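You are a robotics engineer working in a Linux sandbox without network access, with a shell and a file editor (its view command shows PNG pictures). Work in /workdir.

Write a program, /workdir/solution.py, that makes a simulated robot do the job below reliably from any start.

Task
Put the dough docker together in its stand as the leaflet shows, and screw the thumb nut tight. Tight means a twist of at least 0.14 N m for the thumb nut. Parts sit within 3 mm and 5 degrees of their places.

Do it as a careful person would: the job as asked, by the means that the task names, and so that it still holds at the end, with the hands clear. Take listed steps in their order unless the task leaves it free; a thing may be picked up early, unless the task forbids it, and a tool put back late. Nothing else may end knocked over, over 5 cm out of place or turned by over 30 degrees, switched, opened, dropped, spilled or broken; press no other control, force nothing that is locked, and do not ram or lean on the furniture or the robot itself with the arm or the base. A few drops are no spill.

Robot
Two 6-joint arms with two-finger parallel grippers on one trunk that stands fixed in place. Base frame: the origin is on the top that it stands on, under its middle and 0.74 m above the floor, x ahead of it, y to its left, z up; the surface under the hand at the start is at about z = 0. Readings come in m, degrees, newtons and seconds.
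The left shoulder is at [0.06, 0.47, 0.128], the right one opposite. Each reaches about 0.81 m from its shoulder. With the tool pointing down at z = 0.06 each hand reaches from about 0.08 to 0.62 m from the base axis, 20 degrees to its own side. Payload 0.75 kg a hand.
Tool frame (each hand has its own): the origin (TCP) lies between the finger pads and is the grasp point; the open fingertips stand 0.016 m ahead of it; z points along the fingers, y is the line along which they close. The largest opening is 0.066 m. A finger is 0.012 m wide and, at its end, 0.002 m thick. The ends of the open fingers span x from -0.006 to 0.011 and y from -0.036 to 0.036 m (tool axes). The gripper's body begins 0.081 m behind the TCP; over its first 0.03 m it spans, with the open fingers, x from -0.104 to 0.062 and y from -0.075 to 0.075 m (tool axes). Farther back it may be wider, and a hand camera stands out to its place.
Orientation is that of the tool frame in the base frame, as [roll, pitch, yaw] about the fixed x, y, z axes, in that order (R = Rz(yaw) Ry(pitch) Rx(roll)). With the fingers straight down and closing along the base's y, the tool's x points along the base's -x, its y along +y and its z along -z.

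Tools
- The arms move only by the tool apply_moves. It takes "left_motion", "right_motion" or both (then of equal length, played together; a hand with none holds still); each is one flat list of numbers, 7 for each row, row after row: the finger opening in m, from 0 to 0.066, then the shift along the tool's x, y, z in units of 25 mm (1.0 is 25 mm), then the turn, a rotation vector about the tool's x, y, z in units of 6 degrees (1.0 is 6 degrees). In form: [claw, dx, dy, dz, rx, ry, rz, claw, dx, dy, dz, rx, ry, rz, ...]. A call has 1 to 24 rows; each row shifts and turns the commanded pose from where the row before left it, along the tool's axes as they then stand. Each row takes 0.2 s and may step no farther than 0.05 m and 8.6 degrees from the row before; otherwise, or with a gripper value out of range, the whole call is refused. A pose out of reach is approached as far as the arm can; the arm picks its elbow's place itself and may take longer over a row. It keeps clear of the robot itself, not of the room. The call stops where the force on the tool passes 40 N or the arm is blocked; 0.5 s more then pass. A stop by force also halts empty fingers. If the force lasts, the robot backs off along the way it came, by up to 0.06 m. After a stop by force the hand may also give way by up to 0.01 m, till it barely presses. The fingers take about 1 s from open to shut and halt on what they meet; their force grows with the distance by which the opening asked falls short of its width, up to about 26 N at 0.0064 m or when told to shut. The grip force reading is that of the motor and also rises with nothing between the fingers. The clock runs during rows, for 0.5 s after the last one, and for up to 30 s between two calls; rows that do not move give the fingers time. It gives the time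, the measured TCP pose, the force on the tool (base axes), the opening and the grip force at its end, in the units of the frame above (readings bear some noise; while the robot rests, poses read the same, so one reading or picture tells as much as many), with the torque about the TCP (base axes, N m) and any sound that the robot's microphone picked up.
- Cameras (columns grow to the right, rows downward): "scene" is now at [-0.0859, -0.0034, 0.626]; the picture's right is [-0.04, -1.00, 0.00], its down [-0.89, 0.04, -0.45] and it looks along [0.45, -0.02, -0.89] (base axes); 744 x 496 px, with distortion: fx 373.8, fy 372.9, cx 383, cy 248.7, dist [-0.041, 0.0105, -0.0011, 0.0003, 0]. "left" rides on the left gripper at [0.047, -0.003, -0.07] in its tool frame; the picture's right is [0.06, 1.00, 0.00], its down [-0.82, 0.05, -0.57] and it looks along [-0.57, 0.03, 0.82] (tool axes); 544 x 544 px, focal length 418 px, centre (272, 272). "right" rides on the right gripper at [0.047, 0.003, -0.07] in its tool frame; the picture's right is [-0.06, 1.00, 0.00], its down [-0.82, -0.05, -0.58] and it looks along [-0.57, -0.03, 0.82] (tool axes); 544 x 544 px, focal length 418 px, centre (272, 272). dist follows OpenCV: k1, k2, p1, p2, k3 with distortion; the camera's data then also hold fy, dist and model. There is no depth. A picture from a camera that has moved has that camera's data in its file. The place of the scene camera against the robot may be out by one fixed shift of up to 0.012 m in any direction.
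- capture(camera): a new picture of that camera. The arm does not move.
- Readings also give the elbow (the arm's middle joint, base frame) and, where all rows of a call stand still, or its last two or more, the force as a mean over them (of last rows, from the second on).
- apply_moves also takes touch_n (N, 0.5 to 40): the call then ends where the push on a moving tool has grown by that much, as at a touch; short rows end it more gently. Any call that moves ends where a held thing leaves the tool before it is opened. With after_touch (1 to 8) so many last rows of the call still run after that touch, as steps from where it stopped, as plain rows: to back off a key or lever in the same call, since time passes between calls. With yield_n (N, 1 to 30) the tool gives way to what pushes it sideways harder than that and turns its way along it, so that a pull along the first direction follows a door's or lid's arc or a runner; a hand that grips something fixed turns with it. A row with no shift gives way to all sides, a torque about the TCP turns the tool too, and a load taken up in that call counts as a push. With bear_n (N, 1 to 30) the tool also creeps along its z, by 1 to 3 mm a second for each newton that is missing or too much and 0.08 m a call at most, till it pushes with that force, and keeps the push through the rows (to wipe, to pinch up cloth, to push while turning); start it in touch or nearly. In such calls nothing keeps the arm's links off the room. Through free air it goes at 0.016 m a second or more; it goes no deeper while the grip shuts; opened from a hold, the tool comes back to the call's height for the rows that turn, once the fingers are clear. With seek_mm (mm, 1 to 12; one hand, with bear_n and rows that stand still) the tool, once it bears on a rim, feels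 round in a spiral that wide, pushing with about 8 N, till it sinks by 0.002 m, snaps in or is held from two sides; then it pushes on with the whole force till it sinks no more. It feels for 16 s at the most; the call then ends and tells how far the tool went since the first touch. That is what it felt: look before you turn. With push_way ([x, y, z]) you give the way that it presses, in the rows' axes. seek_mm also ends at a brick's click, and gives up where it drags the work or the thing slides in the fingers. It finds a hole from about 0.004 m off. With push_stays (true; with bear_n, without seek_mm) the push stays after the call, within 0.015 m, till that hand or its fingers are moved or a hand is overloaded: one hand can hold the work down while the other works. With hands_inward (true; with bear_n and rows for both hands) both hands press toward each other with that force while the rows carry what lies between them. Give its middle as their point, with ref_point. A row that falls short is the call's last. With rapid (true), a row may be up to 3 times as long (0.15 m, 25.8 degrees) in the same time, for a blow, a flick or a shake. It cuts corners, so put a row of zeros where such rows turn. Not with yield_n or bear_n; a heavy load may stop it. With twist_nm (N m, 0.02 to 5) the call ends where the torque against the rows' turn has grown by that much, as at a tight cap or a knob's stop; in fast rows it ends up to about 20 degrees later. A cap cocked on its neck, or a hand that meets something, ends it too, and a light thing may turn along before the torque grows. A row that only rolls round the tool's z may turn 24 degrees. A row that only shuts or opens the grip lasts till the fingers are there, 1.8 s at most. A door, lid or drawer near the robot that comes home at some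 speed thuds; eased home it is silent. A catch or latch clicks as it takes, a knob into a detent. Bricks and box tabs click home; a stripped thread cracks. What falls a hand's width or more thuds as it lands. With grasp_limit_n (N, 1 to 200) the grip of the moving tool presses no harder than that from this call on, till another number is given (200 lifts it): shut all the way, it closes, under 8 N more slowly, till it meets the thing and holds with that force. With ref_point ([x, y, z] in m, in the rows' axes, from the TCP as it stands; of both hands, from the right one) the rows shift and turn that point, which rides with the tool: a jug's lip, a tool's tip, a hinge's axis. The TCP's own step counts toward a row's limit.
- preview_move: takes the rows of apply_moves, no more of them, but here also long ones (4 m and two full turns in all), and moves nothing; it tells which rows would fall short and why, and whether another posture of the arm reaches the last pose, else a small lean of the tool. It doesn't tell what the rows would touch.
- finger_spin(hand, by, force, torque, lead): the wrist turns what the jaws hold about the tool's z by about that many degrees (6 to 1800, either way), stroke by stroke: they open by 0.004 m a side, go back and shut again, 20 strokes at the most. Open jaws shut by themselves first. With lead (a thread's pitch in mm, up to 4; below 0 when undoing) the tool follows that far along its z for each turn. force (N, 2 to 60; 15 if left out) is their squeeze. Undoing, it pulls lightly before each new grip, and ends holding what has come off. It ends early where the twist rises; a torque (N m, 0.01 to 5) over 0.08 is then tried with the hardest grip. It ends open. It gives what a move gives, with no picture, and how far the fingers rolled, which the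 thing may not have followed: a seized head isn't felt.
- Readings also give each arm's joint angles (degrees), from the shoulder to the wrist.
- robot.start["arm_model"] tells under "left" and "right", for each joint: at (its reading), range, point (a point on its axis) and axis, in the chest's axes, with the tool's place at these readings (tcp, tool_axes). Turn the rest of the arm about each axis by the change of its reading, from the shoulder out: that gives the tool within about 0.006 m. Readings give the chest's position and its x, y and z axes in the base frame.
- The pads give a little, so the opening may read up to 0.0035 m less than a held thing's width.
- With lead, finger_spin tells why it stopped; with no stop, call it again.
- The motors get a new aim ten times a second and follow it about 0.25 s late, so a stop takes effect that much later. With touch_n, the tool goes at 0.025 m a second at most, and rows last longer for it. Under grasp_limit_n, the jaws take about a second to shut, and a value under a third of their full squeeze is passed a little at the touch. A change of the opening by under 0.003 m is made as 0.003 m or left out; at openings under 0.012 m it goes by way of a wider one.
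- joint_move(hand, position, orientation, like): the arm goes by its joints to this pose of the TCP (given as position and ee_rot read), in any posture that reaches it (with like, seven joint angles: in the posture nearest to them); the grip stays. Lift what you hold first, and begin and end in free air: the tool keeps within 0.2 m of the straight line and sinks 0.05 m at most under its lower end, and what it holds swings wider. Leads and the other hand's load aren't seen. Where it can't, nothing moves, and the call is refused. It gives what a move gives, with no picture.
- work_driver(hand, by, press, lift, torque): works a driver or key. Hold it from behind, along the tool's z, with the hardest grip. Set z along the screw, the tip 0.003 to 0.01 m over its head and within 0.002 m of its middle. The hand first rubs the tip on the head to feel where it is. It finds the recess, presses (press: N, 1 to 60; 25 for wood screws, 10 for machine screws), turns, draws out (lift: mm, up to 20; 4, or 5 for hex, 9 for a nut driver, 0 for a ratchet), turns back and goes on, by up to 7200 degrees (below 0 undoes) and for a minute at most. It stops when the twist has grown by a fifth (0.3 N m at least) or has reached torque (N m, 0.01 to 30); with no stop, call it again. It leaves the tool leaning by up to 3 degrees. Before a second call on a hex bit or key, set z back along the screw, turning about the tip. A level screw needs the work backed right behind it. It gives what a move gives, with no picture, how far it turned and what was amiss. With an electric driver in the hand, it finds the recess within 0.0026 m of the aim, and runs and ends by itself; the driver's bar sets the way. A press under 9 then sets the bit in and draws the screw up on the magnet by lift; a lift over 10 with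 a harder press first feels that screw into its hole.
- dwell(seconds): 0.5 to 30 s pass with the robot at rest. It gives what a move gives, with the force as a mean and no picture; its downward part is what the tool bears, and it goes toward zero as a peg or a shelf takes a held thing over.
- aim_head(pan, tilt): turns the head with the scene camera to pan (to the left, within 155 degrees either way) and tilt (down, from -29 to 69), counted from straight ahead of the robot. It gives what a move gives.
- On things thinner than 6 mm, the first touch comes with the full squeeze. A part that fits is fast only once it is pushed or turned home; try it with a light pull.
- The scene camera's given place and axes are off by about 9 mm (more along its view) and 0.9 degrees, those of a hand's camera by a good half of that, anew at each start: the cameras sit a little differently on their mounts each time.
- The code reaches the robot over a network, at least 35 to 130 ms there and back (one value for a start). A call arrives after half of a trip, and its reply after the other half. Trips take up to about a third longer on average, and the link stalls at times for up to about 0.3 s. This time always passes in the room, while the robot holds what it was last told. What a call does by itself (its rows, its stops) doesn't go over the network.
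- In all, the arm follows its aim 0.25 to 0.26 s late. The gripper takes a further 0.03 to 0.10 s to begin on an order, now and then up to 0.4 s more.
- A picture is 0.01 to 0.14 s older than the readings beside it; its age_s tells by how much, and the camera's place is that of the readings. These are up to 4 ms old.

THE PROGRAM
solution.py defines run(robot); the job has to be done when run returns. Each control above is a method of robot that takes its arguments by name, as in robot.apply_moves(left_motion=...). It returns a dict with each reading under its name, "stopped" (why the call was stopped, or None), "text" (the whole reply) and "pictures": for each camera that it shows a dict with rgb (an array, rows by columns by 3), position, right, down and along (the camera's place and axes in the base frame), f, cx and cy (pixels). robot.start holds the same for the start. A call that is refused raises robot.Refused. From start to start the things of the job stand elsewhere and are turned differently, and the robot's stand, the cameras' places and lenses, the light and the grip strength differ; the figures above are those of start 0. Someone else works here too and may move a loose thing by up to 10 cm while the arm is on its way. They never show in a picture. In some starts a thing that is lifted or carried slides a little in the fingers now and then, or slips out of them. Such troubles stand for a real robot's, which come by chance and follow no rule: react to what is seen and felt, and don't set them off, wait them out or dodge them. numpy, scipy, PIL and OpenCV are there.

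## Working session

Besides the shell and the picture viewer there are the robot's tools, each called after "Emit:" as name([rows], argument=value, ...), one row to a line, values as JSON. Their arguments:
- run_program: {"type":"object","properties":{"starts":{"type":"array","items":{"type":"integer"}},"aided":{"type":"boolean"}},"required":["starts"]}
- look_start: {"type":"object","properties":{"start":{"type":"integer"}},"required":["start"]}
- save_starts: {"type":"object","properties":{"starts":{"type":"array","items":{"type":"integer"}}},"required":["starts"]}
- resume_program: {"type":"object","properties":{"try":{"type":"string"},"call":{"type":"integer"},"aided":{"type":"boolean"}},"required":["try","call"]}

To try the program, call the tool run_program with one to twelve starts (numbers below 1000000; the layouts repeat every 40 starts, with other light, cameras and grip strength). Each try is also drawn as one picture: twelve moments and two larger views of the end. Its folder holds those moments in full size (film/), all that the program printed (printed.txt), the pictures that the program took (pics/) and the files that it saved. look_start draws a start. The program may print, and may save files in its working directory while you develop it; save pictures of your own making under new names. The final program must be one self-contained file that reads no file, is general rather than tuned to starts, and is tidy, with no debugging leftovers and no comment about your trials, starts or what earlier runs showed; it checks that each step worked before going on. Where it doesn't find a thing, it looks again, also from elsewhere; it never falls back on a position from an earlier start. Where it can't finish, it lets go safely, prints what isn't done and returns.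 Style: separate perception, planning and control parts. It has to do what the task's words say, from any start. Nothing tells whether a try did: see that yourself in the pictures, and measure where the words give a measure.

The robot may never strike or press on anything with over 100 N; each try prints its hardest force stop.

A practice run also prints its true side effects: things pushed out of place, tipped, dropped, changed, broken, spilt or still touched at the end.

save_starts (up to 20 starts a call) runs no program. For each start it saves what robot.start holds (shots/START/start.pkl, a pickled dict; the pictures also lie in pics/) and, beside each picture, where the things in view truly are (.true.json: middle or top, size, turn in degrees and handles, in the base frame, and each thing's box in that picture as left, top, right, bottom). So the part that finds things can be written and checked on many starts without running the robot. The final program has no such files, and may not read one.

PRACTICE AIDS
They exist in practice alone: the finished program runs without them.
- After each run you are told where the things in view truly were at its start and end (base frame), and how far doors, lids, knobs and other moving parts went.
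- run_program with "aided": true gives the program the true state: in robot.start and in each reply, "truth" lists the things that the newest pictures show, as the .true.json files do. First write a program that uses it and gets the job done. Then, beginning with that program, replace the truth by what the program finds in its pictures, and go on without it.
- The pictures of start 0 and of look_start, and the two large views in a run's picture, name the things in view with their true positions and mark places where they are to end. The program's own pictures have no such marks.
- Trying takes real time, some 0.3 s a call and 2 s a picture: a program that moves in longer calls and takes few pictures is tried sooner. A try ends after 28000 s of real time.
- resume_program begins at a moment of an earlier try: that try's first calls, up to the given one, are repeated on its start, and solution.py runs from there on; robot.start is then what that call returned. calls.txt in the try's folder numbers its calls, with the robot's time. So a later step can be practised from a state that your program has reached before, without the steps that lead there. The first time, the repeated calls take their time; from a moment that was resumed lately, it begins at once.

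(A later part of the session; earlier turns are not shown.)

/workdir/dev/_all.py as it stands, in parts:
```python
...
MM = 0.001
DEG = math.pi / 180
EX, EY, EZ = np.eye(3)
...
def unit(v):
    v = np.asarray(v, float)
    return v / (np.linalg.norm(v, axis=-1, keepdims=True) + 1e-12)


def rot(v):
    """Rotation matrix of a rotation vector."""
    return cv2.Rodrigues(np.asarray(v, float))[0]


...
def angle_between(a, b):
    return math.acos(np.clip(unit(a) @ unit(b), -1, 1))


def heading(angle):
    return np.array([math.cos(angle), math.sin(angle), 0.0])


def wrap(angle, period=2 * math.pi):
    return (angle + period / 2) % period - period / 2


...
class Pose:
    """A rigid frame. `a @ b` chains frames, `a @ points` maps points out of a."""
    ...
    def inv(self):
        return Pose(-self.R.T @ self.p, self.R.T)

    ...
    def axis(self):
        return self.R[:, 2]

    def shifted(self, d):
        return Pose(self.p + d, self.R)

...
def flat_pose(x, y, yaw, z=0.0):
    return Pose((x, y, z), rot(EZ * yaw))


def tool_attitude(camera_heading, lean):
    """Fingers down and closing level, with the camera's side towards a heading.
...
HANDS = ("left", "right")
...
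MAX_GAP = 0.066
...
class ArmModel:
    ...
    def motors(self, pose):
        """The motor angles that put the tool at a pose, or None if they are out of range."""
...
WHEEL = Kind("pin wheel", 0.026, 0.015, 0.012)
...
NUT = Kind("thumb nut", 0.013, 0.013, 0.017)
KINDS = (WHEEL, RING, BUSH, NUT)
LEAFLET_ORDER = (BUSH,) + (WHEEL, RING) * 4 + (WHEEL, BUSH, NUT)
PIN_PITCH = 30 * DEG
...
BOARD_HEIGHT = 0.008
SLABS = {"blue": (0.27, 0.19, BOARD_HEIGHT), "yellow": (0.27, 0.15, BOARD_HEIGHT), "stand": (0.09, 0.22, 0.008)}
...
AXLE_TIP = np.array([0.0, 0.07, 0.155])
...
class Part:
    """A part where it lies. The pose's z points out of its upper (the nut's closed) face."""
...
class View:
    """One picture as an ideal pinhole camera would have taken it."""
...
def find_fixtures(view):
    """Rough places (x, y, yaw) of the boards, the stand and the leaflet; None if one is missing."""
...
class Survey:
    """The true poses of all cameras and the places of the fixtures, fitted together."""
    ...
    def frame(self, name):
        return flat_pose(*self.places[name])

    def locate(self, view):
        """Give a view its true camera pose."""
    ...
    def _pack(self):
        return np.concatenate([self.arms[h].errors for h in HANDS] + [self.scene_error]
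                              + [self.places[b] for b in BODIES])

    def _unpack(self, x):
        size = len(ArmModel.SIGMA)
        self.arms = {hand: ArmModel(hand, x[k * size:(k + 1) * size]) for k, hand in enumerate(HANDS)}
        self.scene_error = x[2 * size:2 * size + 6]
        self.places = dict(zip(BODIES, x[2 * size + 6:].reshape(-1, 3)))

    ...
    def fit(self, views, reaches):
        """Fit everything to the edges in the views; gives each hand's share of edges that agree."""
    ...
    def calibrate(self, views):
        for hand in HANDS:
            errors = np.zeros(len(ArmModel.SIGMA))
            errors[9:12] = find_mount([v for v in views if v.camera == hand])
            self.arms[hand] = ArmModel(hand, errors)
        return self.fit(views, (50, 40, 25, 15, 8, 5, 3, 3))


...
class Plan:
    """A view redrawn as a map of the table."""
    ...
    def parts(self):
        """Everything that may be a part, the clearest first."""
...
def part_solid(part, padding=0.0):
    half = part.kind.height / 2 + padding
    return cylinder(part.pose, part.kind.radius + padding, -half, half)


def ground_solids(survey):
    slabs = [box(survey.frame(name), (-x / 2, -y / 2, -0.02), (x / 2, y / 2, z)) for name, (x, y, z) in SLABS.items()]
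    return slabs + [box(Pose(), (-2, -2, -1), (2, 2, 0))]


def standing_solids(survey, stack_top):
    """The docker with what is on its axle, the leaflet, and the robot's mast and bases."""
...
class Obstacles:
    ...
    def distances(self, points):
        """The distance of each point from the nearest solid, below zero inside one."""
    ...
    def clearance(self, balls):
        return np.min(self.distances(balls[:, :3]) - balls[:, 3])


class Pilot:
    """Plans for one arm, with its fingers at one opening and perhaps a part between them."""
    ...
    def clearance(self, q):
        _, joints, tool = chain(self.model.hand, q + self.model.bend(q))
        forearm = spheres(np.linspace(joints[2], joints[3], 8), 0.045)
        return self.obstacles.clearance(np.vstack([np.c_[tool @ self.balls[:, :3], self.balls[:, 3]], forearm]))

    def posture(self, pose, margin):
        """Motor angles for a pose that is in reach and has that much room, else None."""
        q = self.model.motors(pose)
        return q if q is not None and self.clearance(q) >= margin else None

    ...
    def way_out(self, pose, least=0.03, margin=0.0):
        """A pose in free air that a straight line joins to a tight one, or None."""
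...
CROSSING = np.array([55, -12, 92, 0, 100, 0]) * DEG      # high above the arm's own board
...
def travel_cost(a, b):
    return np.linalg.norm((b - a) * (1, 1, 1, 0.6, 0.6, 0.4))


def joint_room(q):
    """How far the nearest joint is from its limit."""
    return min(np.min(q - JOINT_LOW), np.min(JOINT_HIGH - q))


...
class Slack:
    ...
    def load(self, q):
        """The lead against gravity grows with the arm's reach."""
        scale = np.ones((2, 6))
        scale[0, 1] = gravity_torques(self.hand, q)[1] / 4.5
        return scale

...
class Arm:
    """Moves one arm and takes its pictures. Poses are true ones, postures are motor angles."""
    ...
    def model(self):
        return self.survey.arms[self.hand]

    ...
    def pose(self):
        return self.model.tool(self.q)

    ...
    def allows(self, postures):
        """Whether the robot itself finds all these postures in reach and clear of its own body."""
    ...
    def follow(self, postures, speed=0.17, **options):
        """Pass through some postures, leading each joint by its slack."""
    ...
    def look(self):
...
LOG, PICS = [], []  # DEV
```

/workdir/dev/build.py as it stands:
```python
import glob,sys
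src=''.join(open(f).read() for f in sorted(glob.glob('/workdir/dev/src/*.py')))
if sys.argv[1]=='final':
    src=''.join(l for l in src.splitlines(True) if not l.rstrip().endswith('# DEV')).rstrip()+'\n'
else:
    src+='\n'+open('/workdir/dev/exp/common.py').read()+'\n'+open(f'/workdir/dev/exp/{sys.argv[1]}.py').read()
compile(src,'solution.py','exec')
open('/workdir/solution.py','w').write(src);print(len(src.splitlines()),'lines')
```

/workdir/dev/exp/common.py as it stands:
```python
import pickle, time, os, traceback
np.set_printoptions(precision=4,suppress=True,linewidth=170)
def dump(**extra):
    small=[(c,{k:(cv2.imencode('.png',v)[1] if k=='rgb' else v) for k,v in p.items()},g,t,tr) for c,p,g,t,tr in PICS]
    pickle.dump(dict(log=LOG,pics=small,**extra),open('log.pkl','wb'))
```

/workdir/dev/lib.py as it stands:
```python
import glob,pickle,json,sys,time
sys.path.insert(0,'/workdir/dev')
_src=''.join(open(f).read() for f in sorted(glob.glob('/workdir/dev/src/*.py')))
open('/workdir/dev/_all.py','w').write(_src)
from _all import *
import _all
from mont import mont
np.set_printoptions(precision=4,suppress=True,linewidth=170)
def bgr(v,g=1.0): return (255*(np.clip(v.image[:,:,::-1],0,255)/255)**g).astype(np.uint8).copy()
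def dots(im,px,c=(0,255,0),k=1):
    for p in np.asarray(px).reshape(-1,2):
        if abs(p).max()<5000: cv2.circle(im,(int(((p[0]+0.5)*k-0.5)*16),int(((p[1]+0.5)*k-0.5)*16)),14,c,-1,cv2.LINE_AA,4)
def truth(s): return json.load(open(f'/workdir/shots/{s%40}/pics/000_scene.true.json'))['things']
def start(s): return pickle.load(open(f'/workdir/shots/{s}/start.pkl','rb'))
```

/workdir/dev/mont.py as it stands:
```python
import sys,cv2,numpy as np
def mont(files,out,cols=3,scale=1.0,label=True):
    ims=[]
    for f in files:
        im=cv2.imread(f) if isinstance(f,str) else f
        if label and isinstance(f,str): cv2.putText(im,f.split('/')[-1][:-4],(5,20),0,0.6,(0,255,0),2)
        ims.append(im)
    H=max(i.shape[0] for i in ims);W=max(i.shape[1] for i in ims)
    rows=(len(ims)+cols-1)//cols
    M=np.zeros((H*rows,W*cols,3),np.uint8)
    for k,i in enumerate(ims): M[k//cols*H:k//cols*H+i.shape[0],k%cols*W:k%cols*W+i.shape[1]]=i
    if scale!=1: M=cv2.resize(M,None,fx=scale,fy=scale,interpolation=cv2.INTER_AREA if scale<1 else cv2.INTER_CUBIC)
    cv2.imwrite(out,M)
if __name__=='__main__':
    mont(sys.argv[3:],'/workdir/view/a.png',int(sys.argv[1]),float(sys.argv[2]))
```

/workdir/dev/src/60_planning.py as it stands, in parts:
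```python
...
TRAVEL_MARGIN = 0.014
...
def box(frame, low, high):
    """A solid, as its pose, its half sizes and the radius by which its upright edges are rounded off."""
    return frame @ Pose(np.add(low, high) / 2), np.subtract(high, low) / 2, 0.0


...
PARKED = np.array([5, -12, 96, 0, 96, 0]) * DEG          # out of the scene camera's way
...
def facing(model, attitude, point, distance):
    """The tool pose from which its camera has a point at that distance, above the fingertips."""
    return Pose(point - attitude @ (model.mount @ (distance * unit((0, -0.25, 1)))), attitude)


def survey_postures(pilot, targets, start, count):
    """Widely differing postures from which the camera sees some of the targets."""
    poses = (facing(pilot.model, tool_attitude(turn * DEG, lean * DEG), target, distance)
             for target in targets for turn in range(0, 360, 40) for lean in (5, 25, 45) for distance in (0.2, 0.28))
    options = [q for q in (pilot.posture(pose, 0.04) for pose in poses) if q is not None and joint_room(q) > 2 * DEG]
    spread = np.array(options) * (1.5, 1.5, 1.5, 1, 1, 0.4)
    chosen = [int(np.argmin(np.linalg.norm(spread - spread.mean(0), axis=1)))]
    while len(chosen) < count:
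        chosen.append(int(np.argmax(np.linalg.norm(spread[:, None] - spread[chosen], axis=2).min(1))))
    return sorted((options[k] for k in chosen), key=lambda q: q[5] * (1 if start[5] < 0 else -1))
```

```bash
cd /workdir/dev && cat > src/65_grasps.py <<'E'
# =============================================================================
# Planning: taking parts up and putting them down
# =============================================================================

PINCH = np.array([0.0035, 0.0, 0.013])               # the point between the pads that meets a part's axis
FLAT = 8 * DEG
# With these leans the camera looks nearly straight through the bore of the part in the hand.
THREADING_LEANS = np.array([30, 24, 36, 18, 41]) * DEG
ALL_LEANS = np.arange(-180, 180, 5) * DEG
TURNED_OVER = Pose(R=rot(EX * math.pi))


class Visit:
    """A tight tool pose and the pose in free air from which a straight line leads to it."""

    def __init__(self, pilot, tool, free):
        self.pilot, self.tool, self.free = pilot, tool, free


def open_for(kind):
    return min(MAX_GAP, 2 * kind.radius + 0.016)


def awkwardness(q, start):
    """A cost for postures near a joint's limit or far from the present one."""
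    return 0.3 * travel_cost(start, q) + max(0.0, 1 - joint_room(q) / (4 * DEG))


def grasps(pilot, part, leans, start):
    """Ways to pinch a part across its diameter, the best first. A wheel is taken between its pins."""
    turns = (np.arange(12) + 0.5) * PIN_PITCH if part.kind is WHEEL else np.arange(36) * 10 * DEG
    options = []
    for turn, lean in itertools.product(turns, leans):
        attitude = part.pose.R @ tool_attitude(turn, lean)
        tool = Pose(part.pose.p - attitude @ PINCH, attitude)
        q = pilot.model.motors(tool) if attitude[2, 2] < -0.4 else None
        if q is not None:
            cost = abs(wrap(lean - THREADING_LEANS[0])) + 3 * abs(attitude[2, 1]) + awkwardness(q, start)
            options.append((cost, tool, q))
    up = part.pose.axis if part.tilt < 60 * DEG else EZ
    for _, tool, q in sorted(options, key=lambda option: option[0]):
        rise = max(0.0, 0.001 - pilot.clearance(q)) / up[2]
        tool = tool.shifted(rise * up)
        if rise < min(0.004, part.kind.height / 2 - 0.001) and pilot.posture(tool, 0.0007) is not None:
            free = pilot.way_out(tool)
            if free:
                yield Visit(pilot, tool, free)


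def resting_height(kind, tilt):
    return kind.radius * math.sin(tilt) + kind.height / 2 * abs(math.cos(tilt))


def clear_spots(survey, solids, kind):
    """Points on the boards with room for a part and the fingers, the roomiest first."""
    spots = []
    for name in ("blue", "yellow"):
        length, width = (size / 2 - kind.radius - 0.006 for size in SLABS[name][:2])
        grid = itertools.product(np.linspace(-length, length, 11), np.linspace(-width, width, 7), [BOARD_HEIGHT])
        spots += list(survey.frame(name) @ np.array(list(grid)))
    room = Obstacles(solids).distances(np.array(spots) + (0, 0, 0.01)) - kind.radius
    return [spots[k] for k in np.argsort(-room) if room[k] > 0.014]


def lay_downs(pilot, held, spot, tilt, start):
    """Ways to set the part in the hand on a spot, tipped by `tilt` about the line the fingers close along."""
    options = []
    level = Pose(R=rot(EZ * math.atan2(held.pose.R[1, 1], held.pose.R[1, 0])))
    for face in (Pose(),) if held.kind is NUT else (Pose(), TURNED_OVER):
        for turn, tip in itertools.product(np.arange(24) * 15 * DEG, {-tilt, tilt}):
            lying = Pose(spot + EZ * resting_height(held.kind, tilt), rot(EZ * turn) @ rot(EX * tip))
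            tool = lying @ (held.pose @ level @ face).inv
            q = pilot.model.motors(tool) if tool.axis[2] < -0.4 else None
            if q is not None:
                options.append((awkwardness(q, start), tool, q))
    for _, tool, q in sorted(options, key=lambda option: option[0]):
        rise = max(0.0005, 0.001 - pilot.clearance(q))
        tool = tool.shifted(rise * EZ)
        if rise < 0.005 and pilot.posture(tool, 0.0007) is not None:
            free = pilot.way_out(tool)
            if free:
                yield Visit(pilot, tool, free)


E
cat >> lib.py <<'E'
def true_parts(s):
    T=truth(s);out=[]
    B=[(n,[t for t in T if n in t['name']]) for n in ('blue','yellow')]
    for t in T:
        k=[k for k in KINDS if k.name==t['name']]
        if not k: continue
        c=np.array(t['centre']);R=rot(EZ*t['yaw']*DEG)
        if t['tilt']>3:
            best=None
            for n,b in B:
                if not b: continue
                F=flat_pose(*b[0]['centre'][:2],wrap(b[0]['yaw']*DEG+math.pi/2,math.pi));l=F.inv@c;h=np.array(SLABS[n][:2])/2
                d=np.abs(l[:2])-h;i=np.argmax(d)
                if best is None or d[i]<best[0]: best=(d[i],F.R[:,i]*np.sign(l[i]))
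            R=rot(np.cross(EZ,best[1])*t['tilt']*DEG)@R
        out.append(Part(k[0],Pose(c,R)))
    return out
def true_survey(s):
    cal=pickle.load(open('/workdir/dev/scene_cal.pkl','rb'));S=Survey({});S._unpack(cal[s%40].copy());T=truth(s)
    for n in ('blue','yellow','stand','leaflet'):
        t=[t for t in T if n in t['name']]
        if t:
            t=t[0];yaw=wrap(t['yaw']*DEG+math.pi/2,math.pi)
            S.places[n]=np.r_[np.array(t['centre'][:2])-(heading(yaw)[:2]*0.0965 if n=='leaflet' else 0),yaw]
    return S
E
cat > t3.py <<'E'
from lib import *
import collections
cnt=collections.Counter();t0=time.time()
for s in range(40):
    S=true_survey(s);parts=true_parts(s)
    for p in parts:
        h='left' if p.kind is WHEEL else 'right'
        up=standing_solids(S,0.02)+[part_solid(o,0.002) for o in parts if o is not p]
        P=Pilot(S.arms[h],ground_solids(S)+up,open_for(p.kind))
        g=next(grasps(P,p,THREADING_LEANS,CROSSING),None)
        if g: cnt['direct',p.tilt<FLAT]+=1;continue
        g=next(grasps(P,p,ALL_LEANS,CROSSING),None)
        if g: cnt['any',p.tilt<FLAT]+=1;continue
        P=Pilot(S.arms[h],ground_solids(S)+standing_solids(S,0.02),open_for(p.kind))
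        g=next(grasps(P,p,ALL_LEANS,CROSSING),None)
        cnt['blocked' if g else 'none']+=1;print(s,p.kind.name,p.pose.p,round(p.tilt/DEG),'blocked' if g else 'NONE')
print(cnt,time.time()-t0)
E
python3 t3.py
```

```text
0 end bush [ 0.09  -0.158  0.009] 20 NONE
0 pin wheel [-0.022  0.212  0.013] 27 blocked
0 spacer ring [-0.021 -0.308  0.01 ] 45 NONE
3 pin wheel [0.024 0.302 0.011] 23 NONE
7 end bush [-0.013 -0.317  0.012] 32 NONE
10 spacer ring [ 0.005 -0.319  0.01 ] 37 NONE
11 spacer ring [ 0.002 -0.32   0.01 ] 44 NONE
11 spacer ring [ 0.143 -0.326  0.01 ] 90 NONE
11 thumb nut [-0.036 -0.195  0.014] 29 NONE
12 pin wheel [0.026 0.234 0.012] 25 NONE
13 end bush [-0.011 -0.165  0.01 ] 21 NONETraceback (most recent call last):
  File "/workdir/dev/t3.py", line 5, in <module>
    S=true_survey(s);parts=true_parts(s)
                           ~~~~~~~~~~^^^
  File "/workdir/dev/lib.py", line 29, in true_parts
    R=rot(np.cross(EZ,best[1])*t['tilt']*DEG)@R
                      ~~~~^^^
TypeError: 'NoneType' object is not subscriptable
```

```bash
cd /workdir/dev && python3 - <<'E'
s=open('lib.py').read()
s=s.replace("""    B=[(n,[t for t in T if n in t['name']]) for n in ('blue','yellow')]
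""","    S=true_survey(s)\n").replace("""            for n,b in B:
                if not b: continue
                F=flat_pose(*b[0]['centre'][:2],wrap(b[0]['yaw']*DEG+math.pi/2,math.pi));l""","""            for n in ('blue','yellow'):
                F=S.frame(n);l""")
open('lib.py','w').write(s)
E
cat > t3.py <<'E'
from lib import *
import collections
cnt=collections.Counter();t0=time.time()
for s in range(40):
    S=true_survey(s);parts=true_parts(s)
    for p in parts:
        h='left' if p.kind is WHEEL else 'right'
        up=standing_solids(S,0.02)+[part_solid(o,0.002) for o in parts if o is not p]
        P=Pilot(S.arms[h],ground_solids(S)+up,open_for(p.kind))
        g=next(grasps(P,p,THREADING_LEANS,CROSSING),None)
        if g: cnt['direct',p.tilt<FLAT]+=1;continue
        g=next(grasps(P,p,ALL_LEANS,CROSSING),None)
        if g: cnt['any',p.tilt<FLAT]+=1;continue
        P=Pilot(S.arms[h],ground_solids(S)+standing_solids(S,0.02),open_for(p.kind))
        g=next(grasps(P,p,ALL_LEANS,CROSSING),None)
        cnt['blocked' if g else 'none']+=1
        best=(-1,);n=0
        for turn,lean in itertools.product(np.arange(36)*10*DEG,ALL_LEANS):
            A=p.pose.R@tool_attitude(turn,lean);tool=Pose(p.pose.p-A@PINCH+0.002*EZ,A)
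            q=P.model.motors(tool) if A[2,2]<-0.4 else None
            if q is not None:
                n+=1;d=P.obstacles.distances(tool@P.balls[:,:3])-P.balls[:,3];k=d.argmin()
                if d[k]>best[0]: best=(round(d[k],4),(P.balls[k,:3]/MM).round(),(tool@P.balls[k,:3]).round(3),round(lean/DEG),round(math.acos(-A[2,2])/DEG))
        print(s,p.kind.name[-5:],p.pose.p,round(p.tilt/DEG),p.pose.axis.round(1)[:2],'blocked' if g else 'NONE',n,*best)
print(cnt,time.time()-t0)
E
python3 t3.py
```

```text
0 wheel [-0.022  0.212  0.013] 27 [-0.5  0. ] blocked 46 0.0028 [ -1. -35.  17.] [-0.02   0.177  0.01 ] 70 43
0  ring [-0.021 -0.308  0.01 ] 45 [-0.  -0.7] NONE 71 -0.003 [ -1. -20.  17.] [-0.008 -0.315 -0.003] 45 35
7  bush [-0.013 -0.317  0.012] 32 [ 0.  -0.5] NONE 80 -0.0009 [ -1. -25.  17.] [ 0.004 -0.329 -0.001] 45 32
10  ring [ 0.005 -0.319  0.01 ] 37 [-0.  -0.6] NONE 96 -0.0004 [ -1. -20.  17.] [ 0.02  -0.327 -0.   ] 40 26
11  ring [ 0.002 -0.32   0.01 ] 44 [-0.  -0.7] NONE 107 -0.0035 [ -4. -19.   9.] [ 0.021 -0.325  0.005] 40 32
11  ring [ 0.143 -0.326  0.01 ] 90 [-0. -1.] NONE 327 -0.0012 [ 4. 20. 17.] [ 0.163 -0.325  0.007] -80 11
11 b nut [-0.036 -0.195  0.014] 29 [-0.5  0. ] NONE 25 -0.0011 [ 9. 23. 17.] [-0.04  -0.217  0.007] -80 52
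13  bush [-0.011 -0.165  0.01 ] 21 [-0.   0.4] NONE 56 -0.0009 [  9. -25.  17.] [ 0.005 -0.15  -0.001] -60 47
25  ring [-0.034 -0.265  0.01 ] 39 [-0.6  0. ] NONE 40 -0.0023 [-1. 20. 17.] [-0.034 -0.245  0.006] 85 46
26  ring [-0.032 -0.179  0.01 ] 37 [-0.6 -0.1] NONE 23 -0.0012 [11. 19.  9.] [-0.026 -0.198  0.005] -85 50
30  ring [ 0.005 -0.319  0.01 ] 43 [ 0.  -0.7] NONE 117 -0.0005 [ -1. -20.  17.] [ 0.021 -0.323 -0.   ] 40 26
31  ring [-0.039 -0.214  0.01 ] 90 [-1. -0.] NONE 49 -0.0015 [13. 27.  0.] [-0.022 -0.24   0.007] -140 51
38  ring [-0.035 -0.222  0.01 ] 34 [-0.6 -0. ] blocked 34 0.0004 [11. 23.  9.] [-0.027 -0.245  0.009] -85 51
Counter({('direct', True): 380, ('direct', False): 57, ('any', False): 29, 'none': 11, 'blocked': 2, ('any', True): 1}) 22.85990595817566
```

```bash
cd /workdir/dev && python3 - <<'E'
s=open('src/60_planning.py').read()
s=s.replace('''def survey_postures(''','''def viewpoints(pilot, point, start, distance, earlier=()):
    """Postures with a clear sight of a point, from above and unlike some earlier lines of sight."""
    options = []
    for turn, lean, stretch in itertools.product(range(0, 360, 20), (-10, 5, 20, 32, 44), (1, 1.25, 1.6)):
        pose = facing(pilot.model, tool_attitude(turn * DEG, lean * DEG), point, distance * stretch)
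        q, sight = pilot.model.motors(pose), pose @ pilot.model.mount.p - point
        if q is not None:
            likeness = max((max(0.0, 38 * DEG - angle_between(sight, other)) for other in earlier), default=0.0)
            options.append((awkwardness(q, start) + angle_between(sight, EZ) + 4 * likeness + stretch, q, sight))
    for _, q, sight in sorted(options, key=lambda option: option[0]):
        line = point + np.linspace(0.035, np.linalg.norm(sight), 12)[:, None] * unit(sight)
        if pilot.clearance(q) > TRAVEL_MARGIN + 0.006 and pilot.obstacles.distances(line).min() > 0.012:
            yield q


def survey_postures(''')
open('src/60_planning.py','w').write(s)
E
cat >> exp/common.py <<'E'
def travel(arm, pilot, goals):
    for n,q in zip(range(12),goals):
        route=pilot.route(arm.q,q)
        if route and arm.allows(route):
            arm.follow(route);return True
        print('no route' if not route else 'not allowed',arm.hand,(q/DEG).round())
    return False
def scene(robot,S):
    p=robot.capture(camera='scene')['pictures']['scene'];PICS.append(('scene',p,0,0,None))
    return S.locate(View('scene',p))
def setup(robot):
    v=View('scene',robot.start['pictures']['scene']);S=Survey(find_fixtures(v));S.fit([v],(6,3))
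    A={h:Arm(robot,h,S) for h in HANDS};V=[]
    for h,b in zip(HANDS,('blue','yellow')):
        arm=A[h];P=Pilot(arm.model,ground_solids(S)+standing_solids(S,0.02)+[box(Pose(),(-1,-1,0),(1,1,0.03))],0.066)
        if h=='left': travel(A['right'],Pilot(A['right'].model,ground_solids(S)+standing_solids(S,0.02),0.066),[PARKED])
        x,y,_=SLABS[b];targets=[S.frame(b)@np.array([i*x*0.35,j*y*0.35,0]) for i in (-1,1) for j in (-1,1)]+[S.frame('stand')@np.array([0,0.05,0])]
        for q in survey_postures(P,targets,arm.q,9):
            if travel(arm,P,[q]): V.append(arm.look())
        travel(arm,P,[PARKED])
    V.append(scene(robot,S));t=time.process_time()
    print('cal',S.calibrate(V),len(V),'cpu %.1f'%(time.process_time()-t),'t',arm.reply['time_s'])
    return S,A,V
def rough_parts(S,v):
    solid=Obstacles(standing_solids(S,0.02));out=[]
    for p in Plan(S.locate(v)).parts():
        l=S.frame('stand').inv@p.pose.p
        if (abs(l[0])>0.04 or abs(l[1])>0.105) and solid.distances(p.pose.p[None])[0]>0.005 and (S.frame('leaflet').inv@p.pose.p)[0]<0 and abs(p.pose.p[1])<0.42 and p.pose.p[0]>-0.09 and sum(o.kind is p.kind for o in out)<LEAFLET_ORDER.count(p.kind): out.append(p)
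    return out
E
cat > exp/e1.py <<'E'
def run(robot):
    tags=[]
    try:
        print(os.getcwd(),os.path.exists('/workdir/dev/lib.py'),os.cpu_count())
        S,A,V=setup(robot);parts=rough_parts(S,V[-1]);n0=len(PICS)
        for h in HANDS:
            arm=A[h];P=Pilot(arm.model,ground_solids(S)+standing_solids(S,0.02)+[part_solid(p,0.01) for p in parts],0.066)
            Pv=lambda p:Pilot(arm.model,ground_solids(S)+standing_solids(S,0.02)+[part_solid(o,0.01) for o in parts if o is not p],0.066)
            for p in parts:
                if (p.kind is WHEEL)!=(h=='left'): continue
                seen=[]
                for k in range(2):
                    if travel(arm,P,viewpoints(Pv(p),p.pose.p,arm.q,0.15,seen)):
                        v=arm.look();seen.append(v.pose.p-p.pose.p);tags.append((len(PICS)-1,p.kind.name,p.pose.p))
            tip=S.frame('stand')@AXLE_TIP
            for dx,dy in ((0,0),(0.03,0),(0,0.03),(-0.02,-0.02)):
                def goals():
                    for turn in ((-110,-130,-90) if h=='left' else (110,130,90)):
                        R=tool_attitude(turn*DEG,30*DEG);q=P.posture(Pose(tip+(dx,dy,0.022)-R@PINCH,R),0.015)
                        if q is not None: yield q
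                if travel(arm,P,goals()): arm.look();tags.append((len(PICS)-1,'tip',tip))
            travel(arm,P,[PARKED])
        print('end',arm.reply['time_s'],[(a.slack.lead/DEG).round(2).tolist() for a in A.values()])
    except Exception: traceback.print_exc()
    dump(cal=S._pack(),tags=tags)
E
python3 build.py e1
```

```text
1065 lines
```

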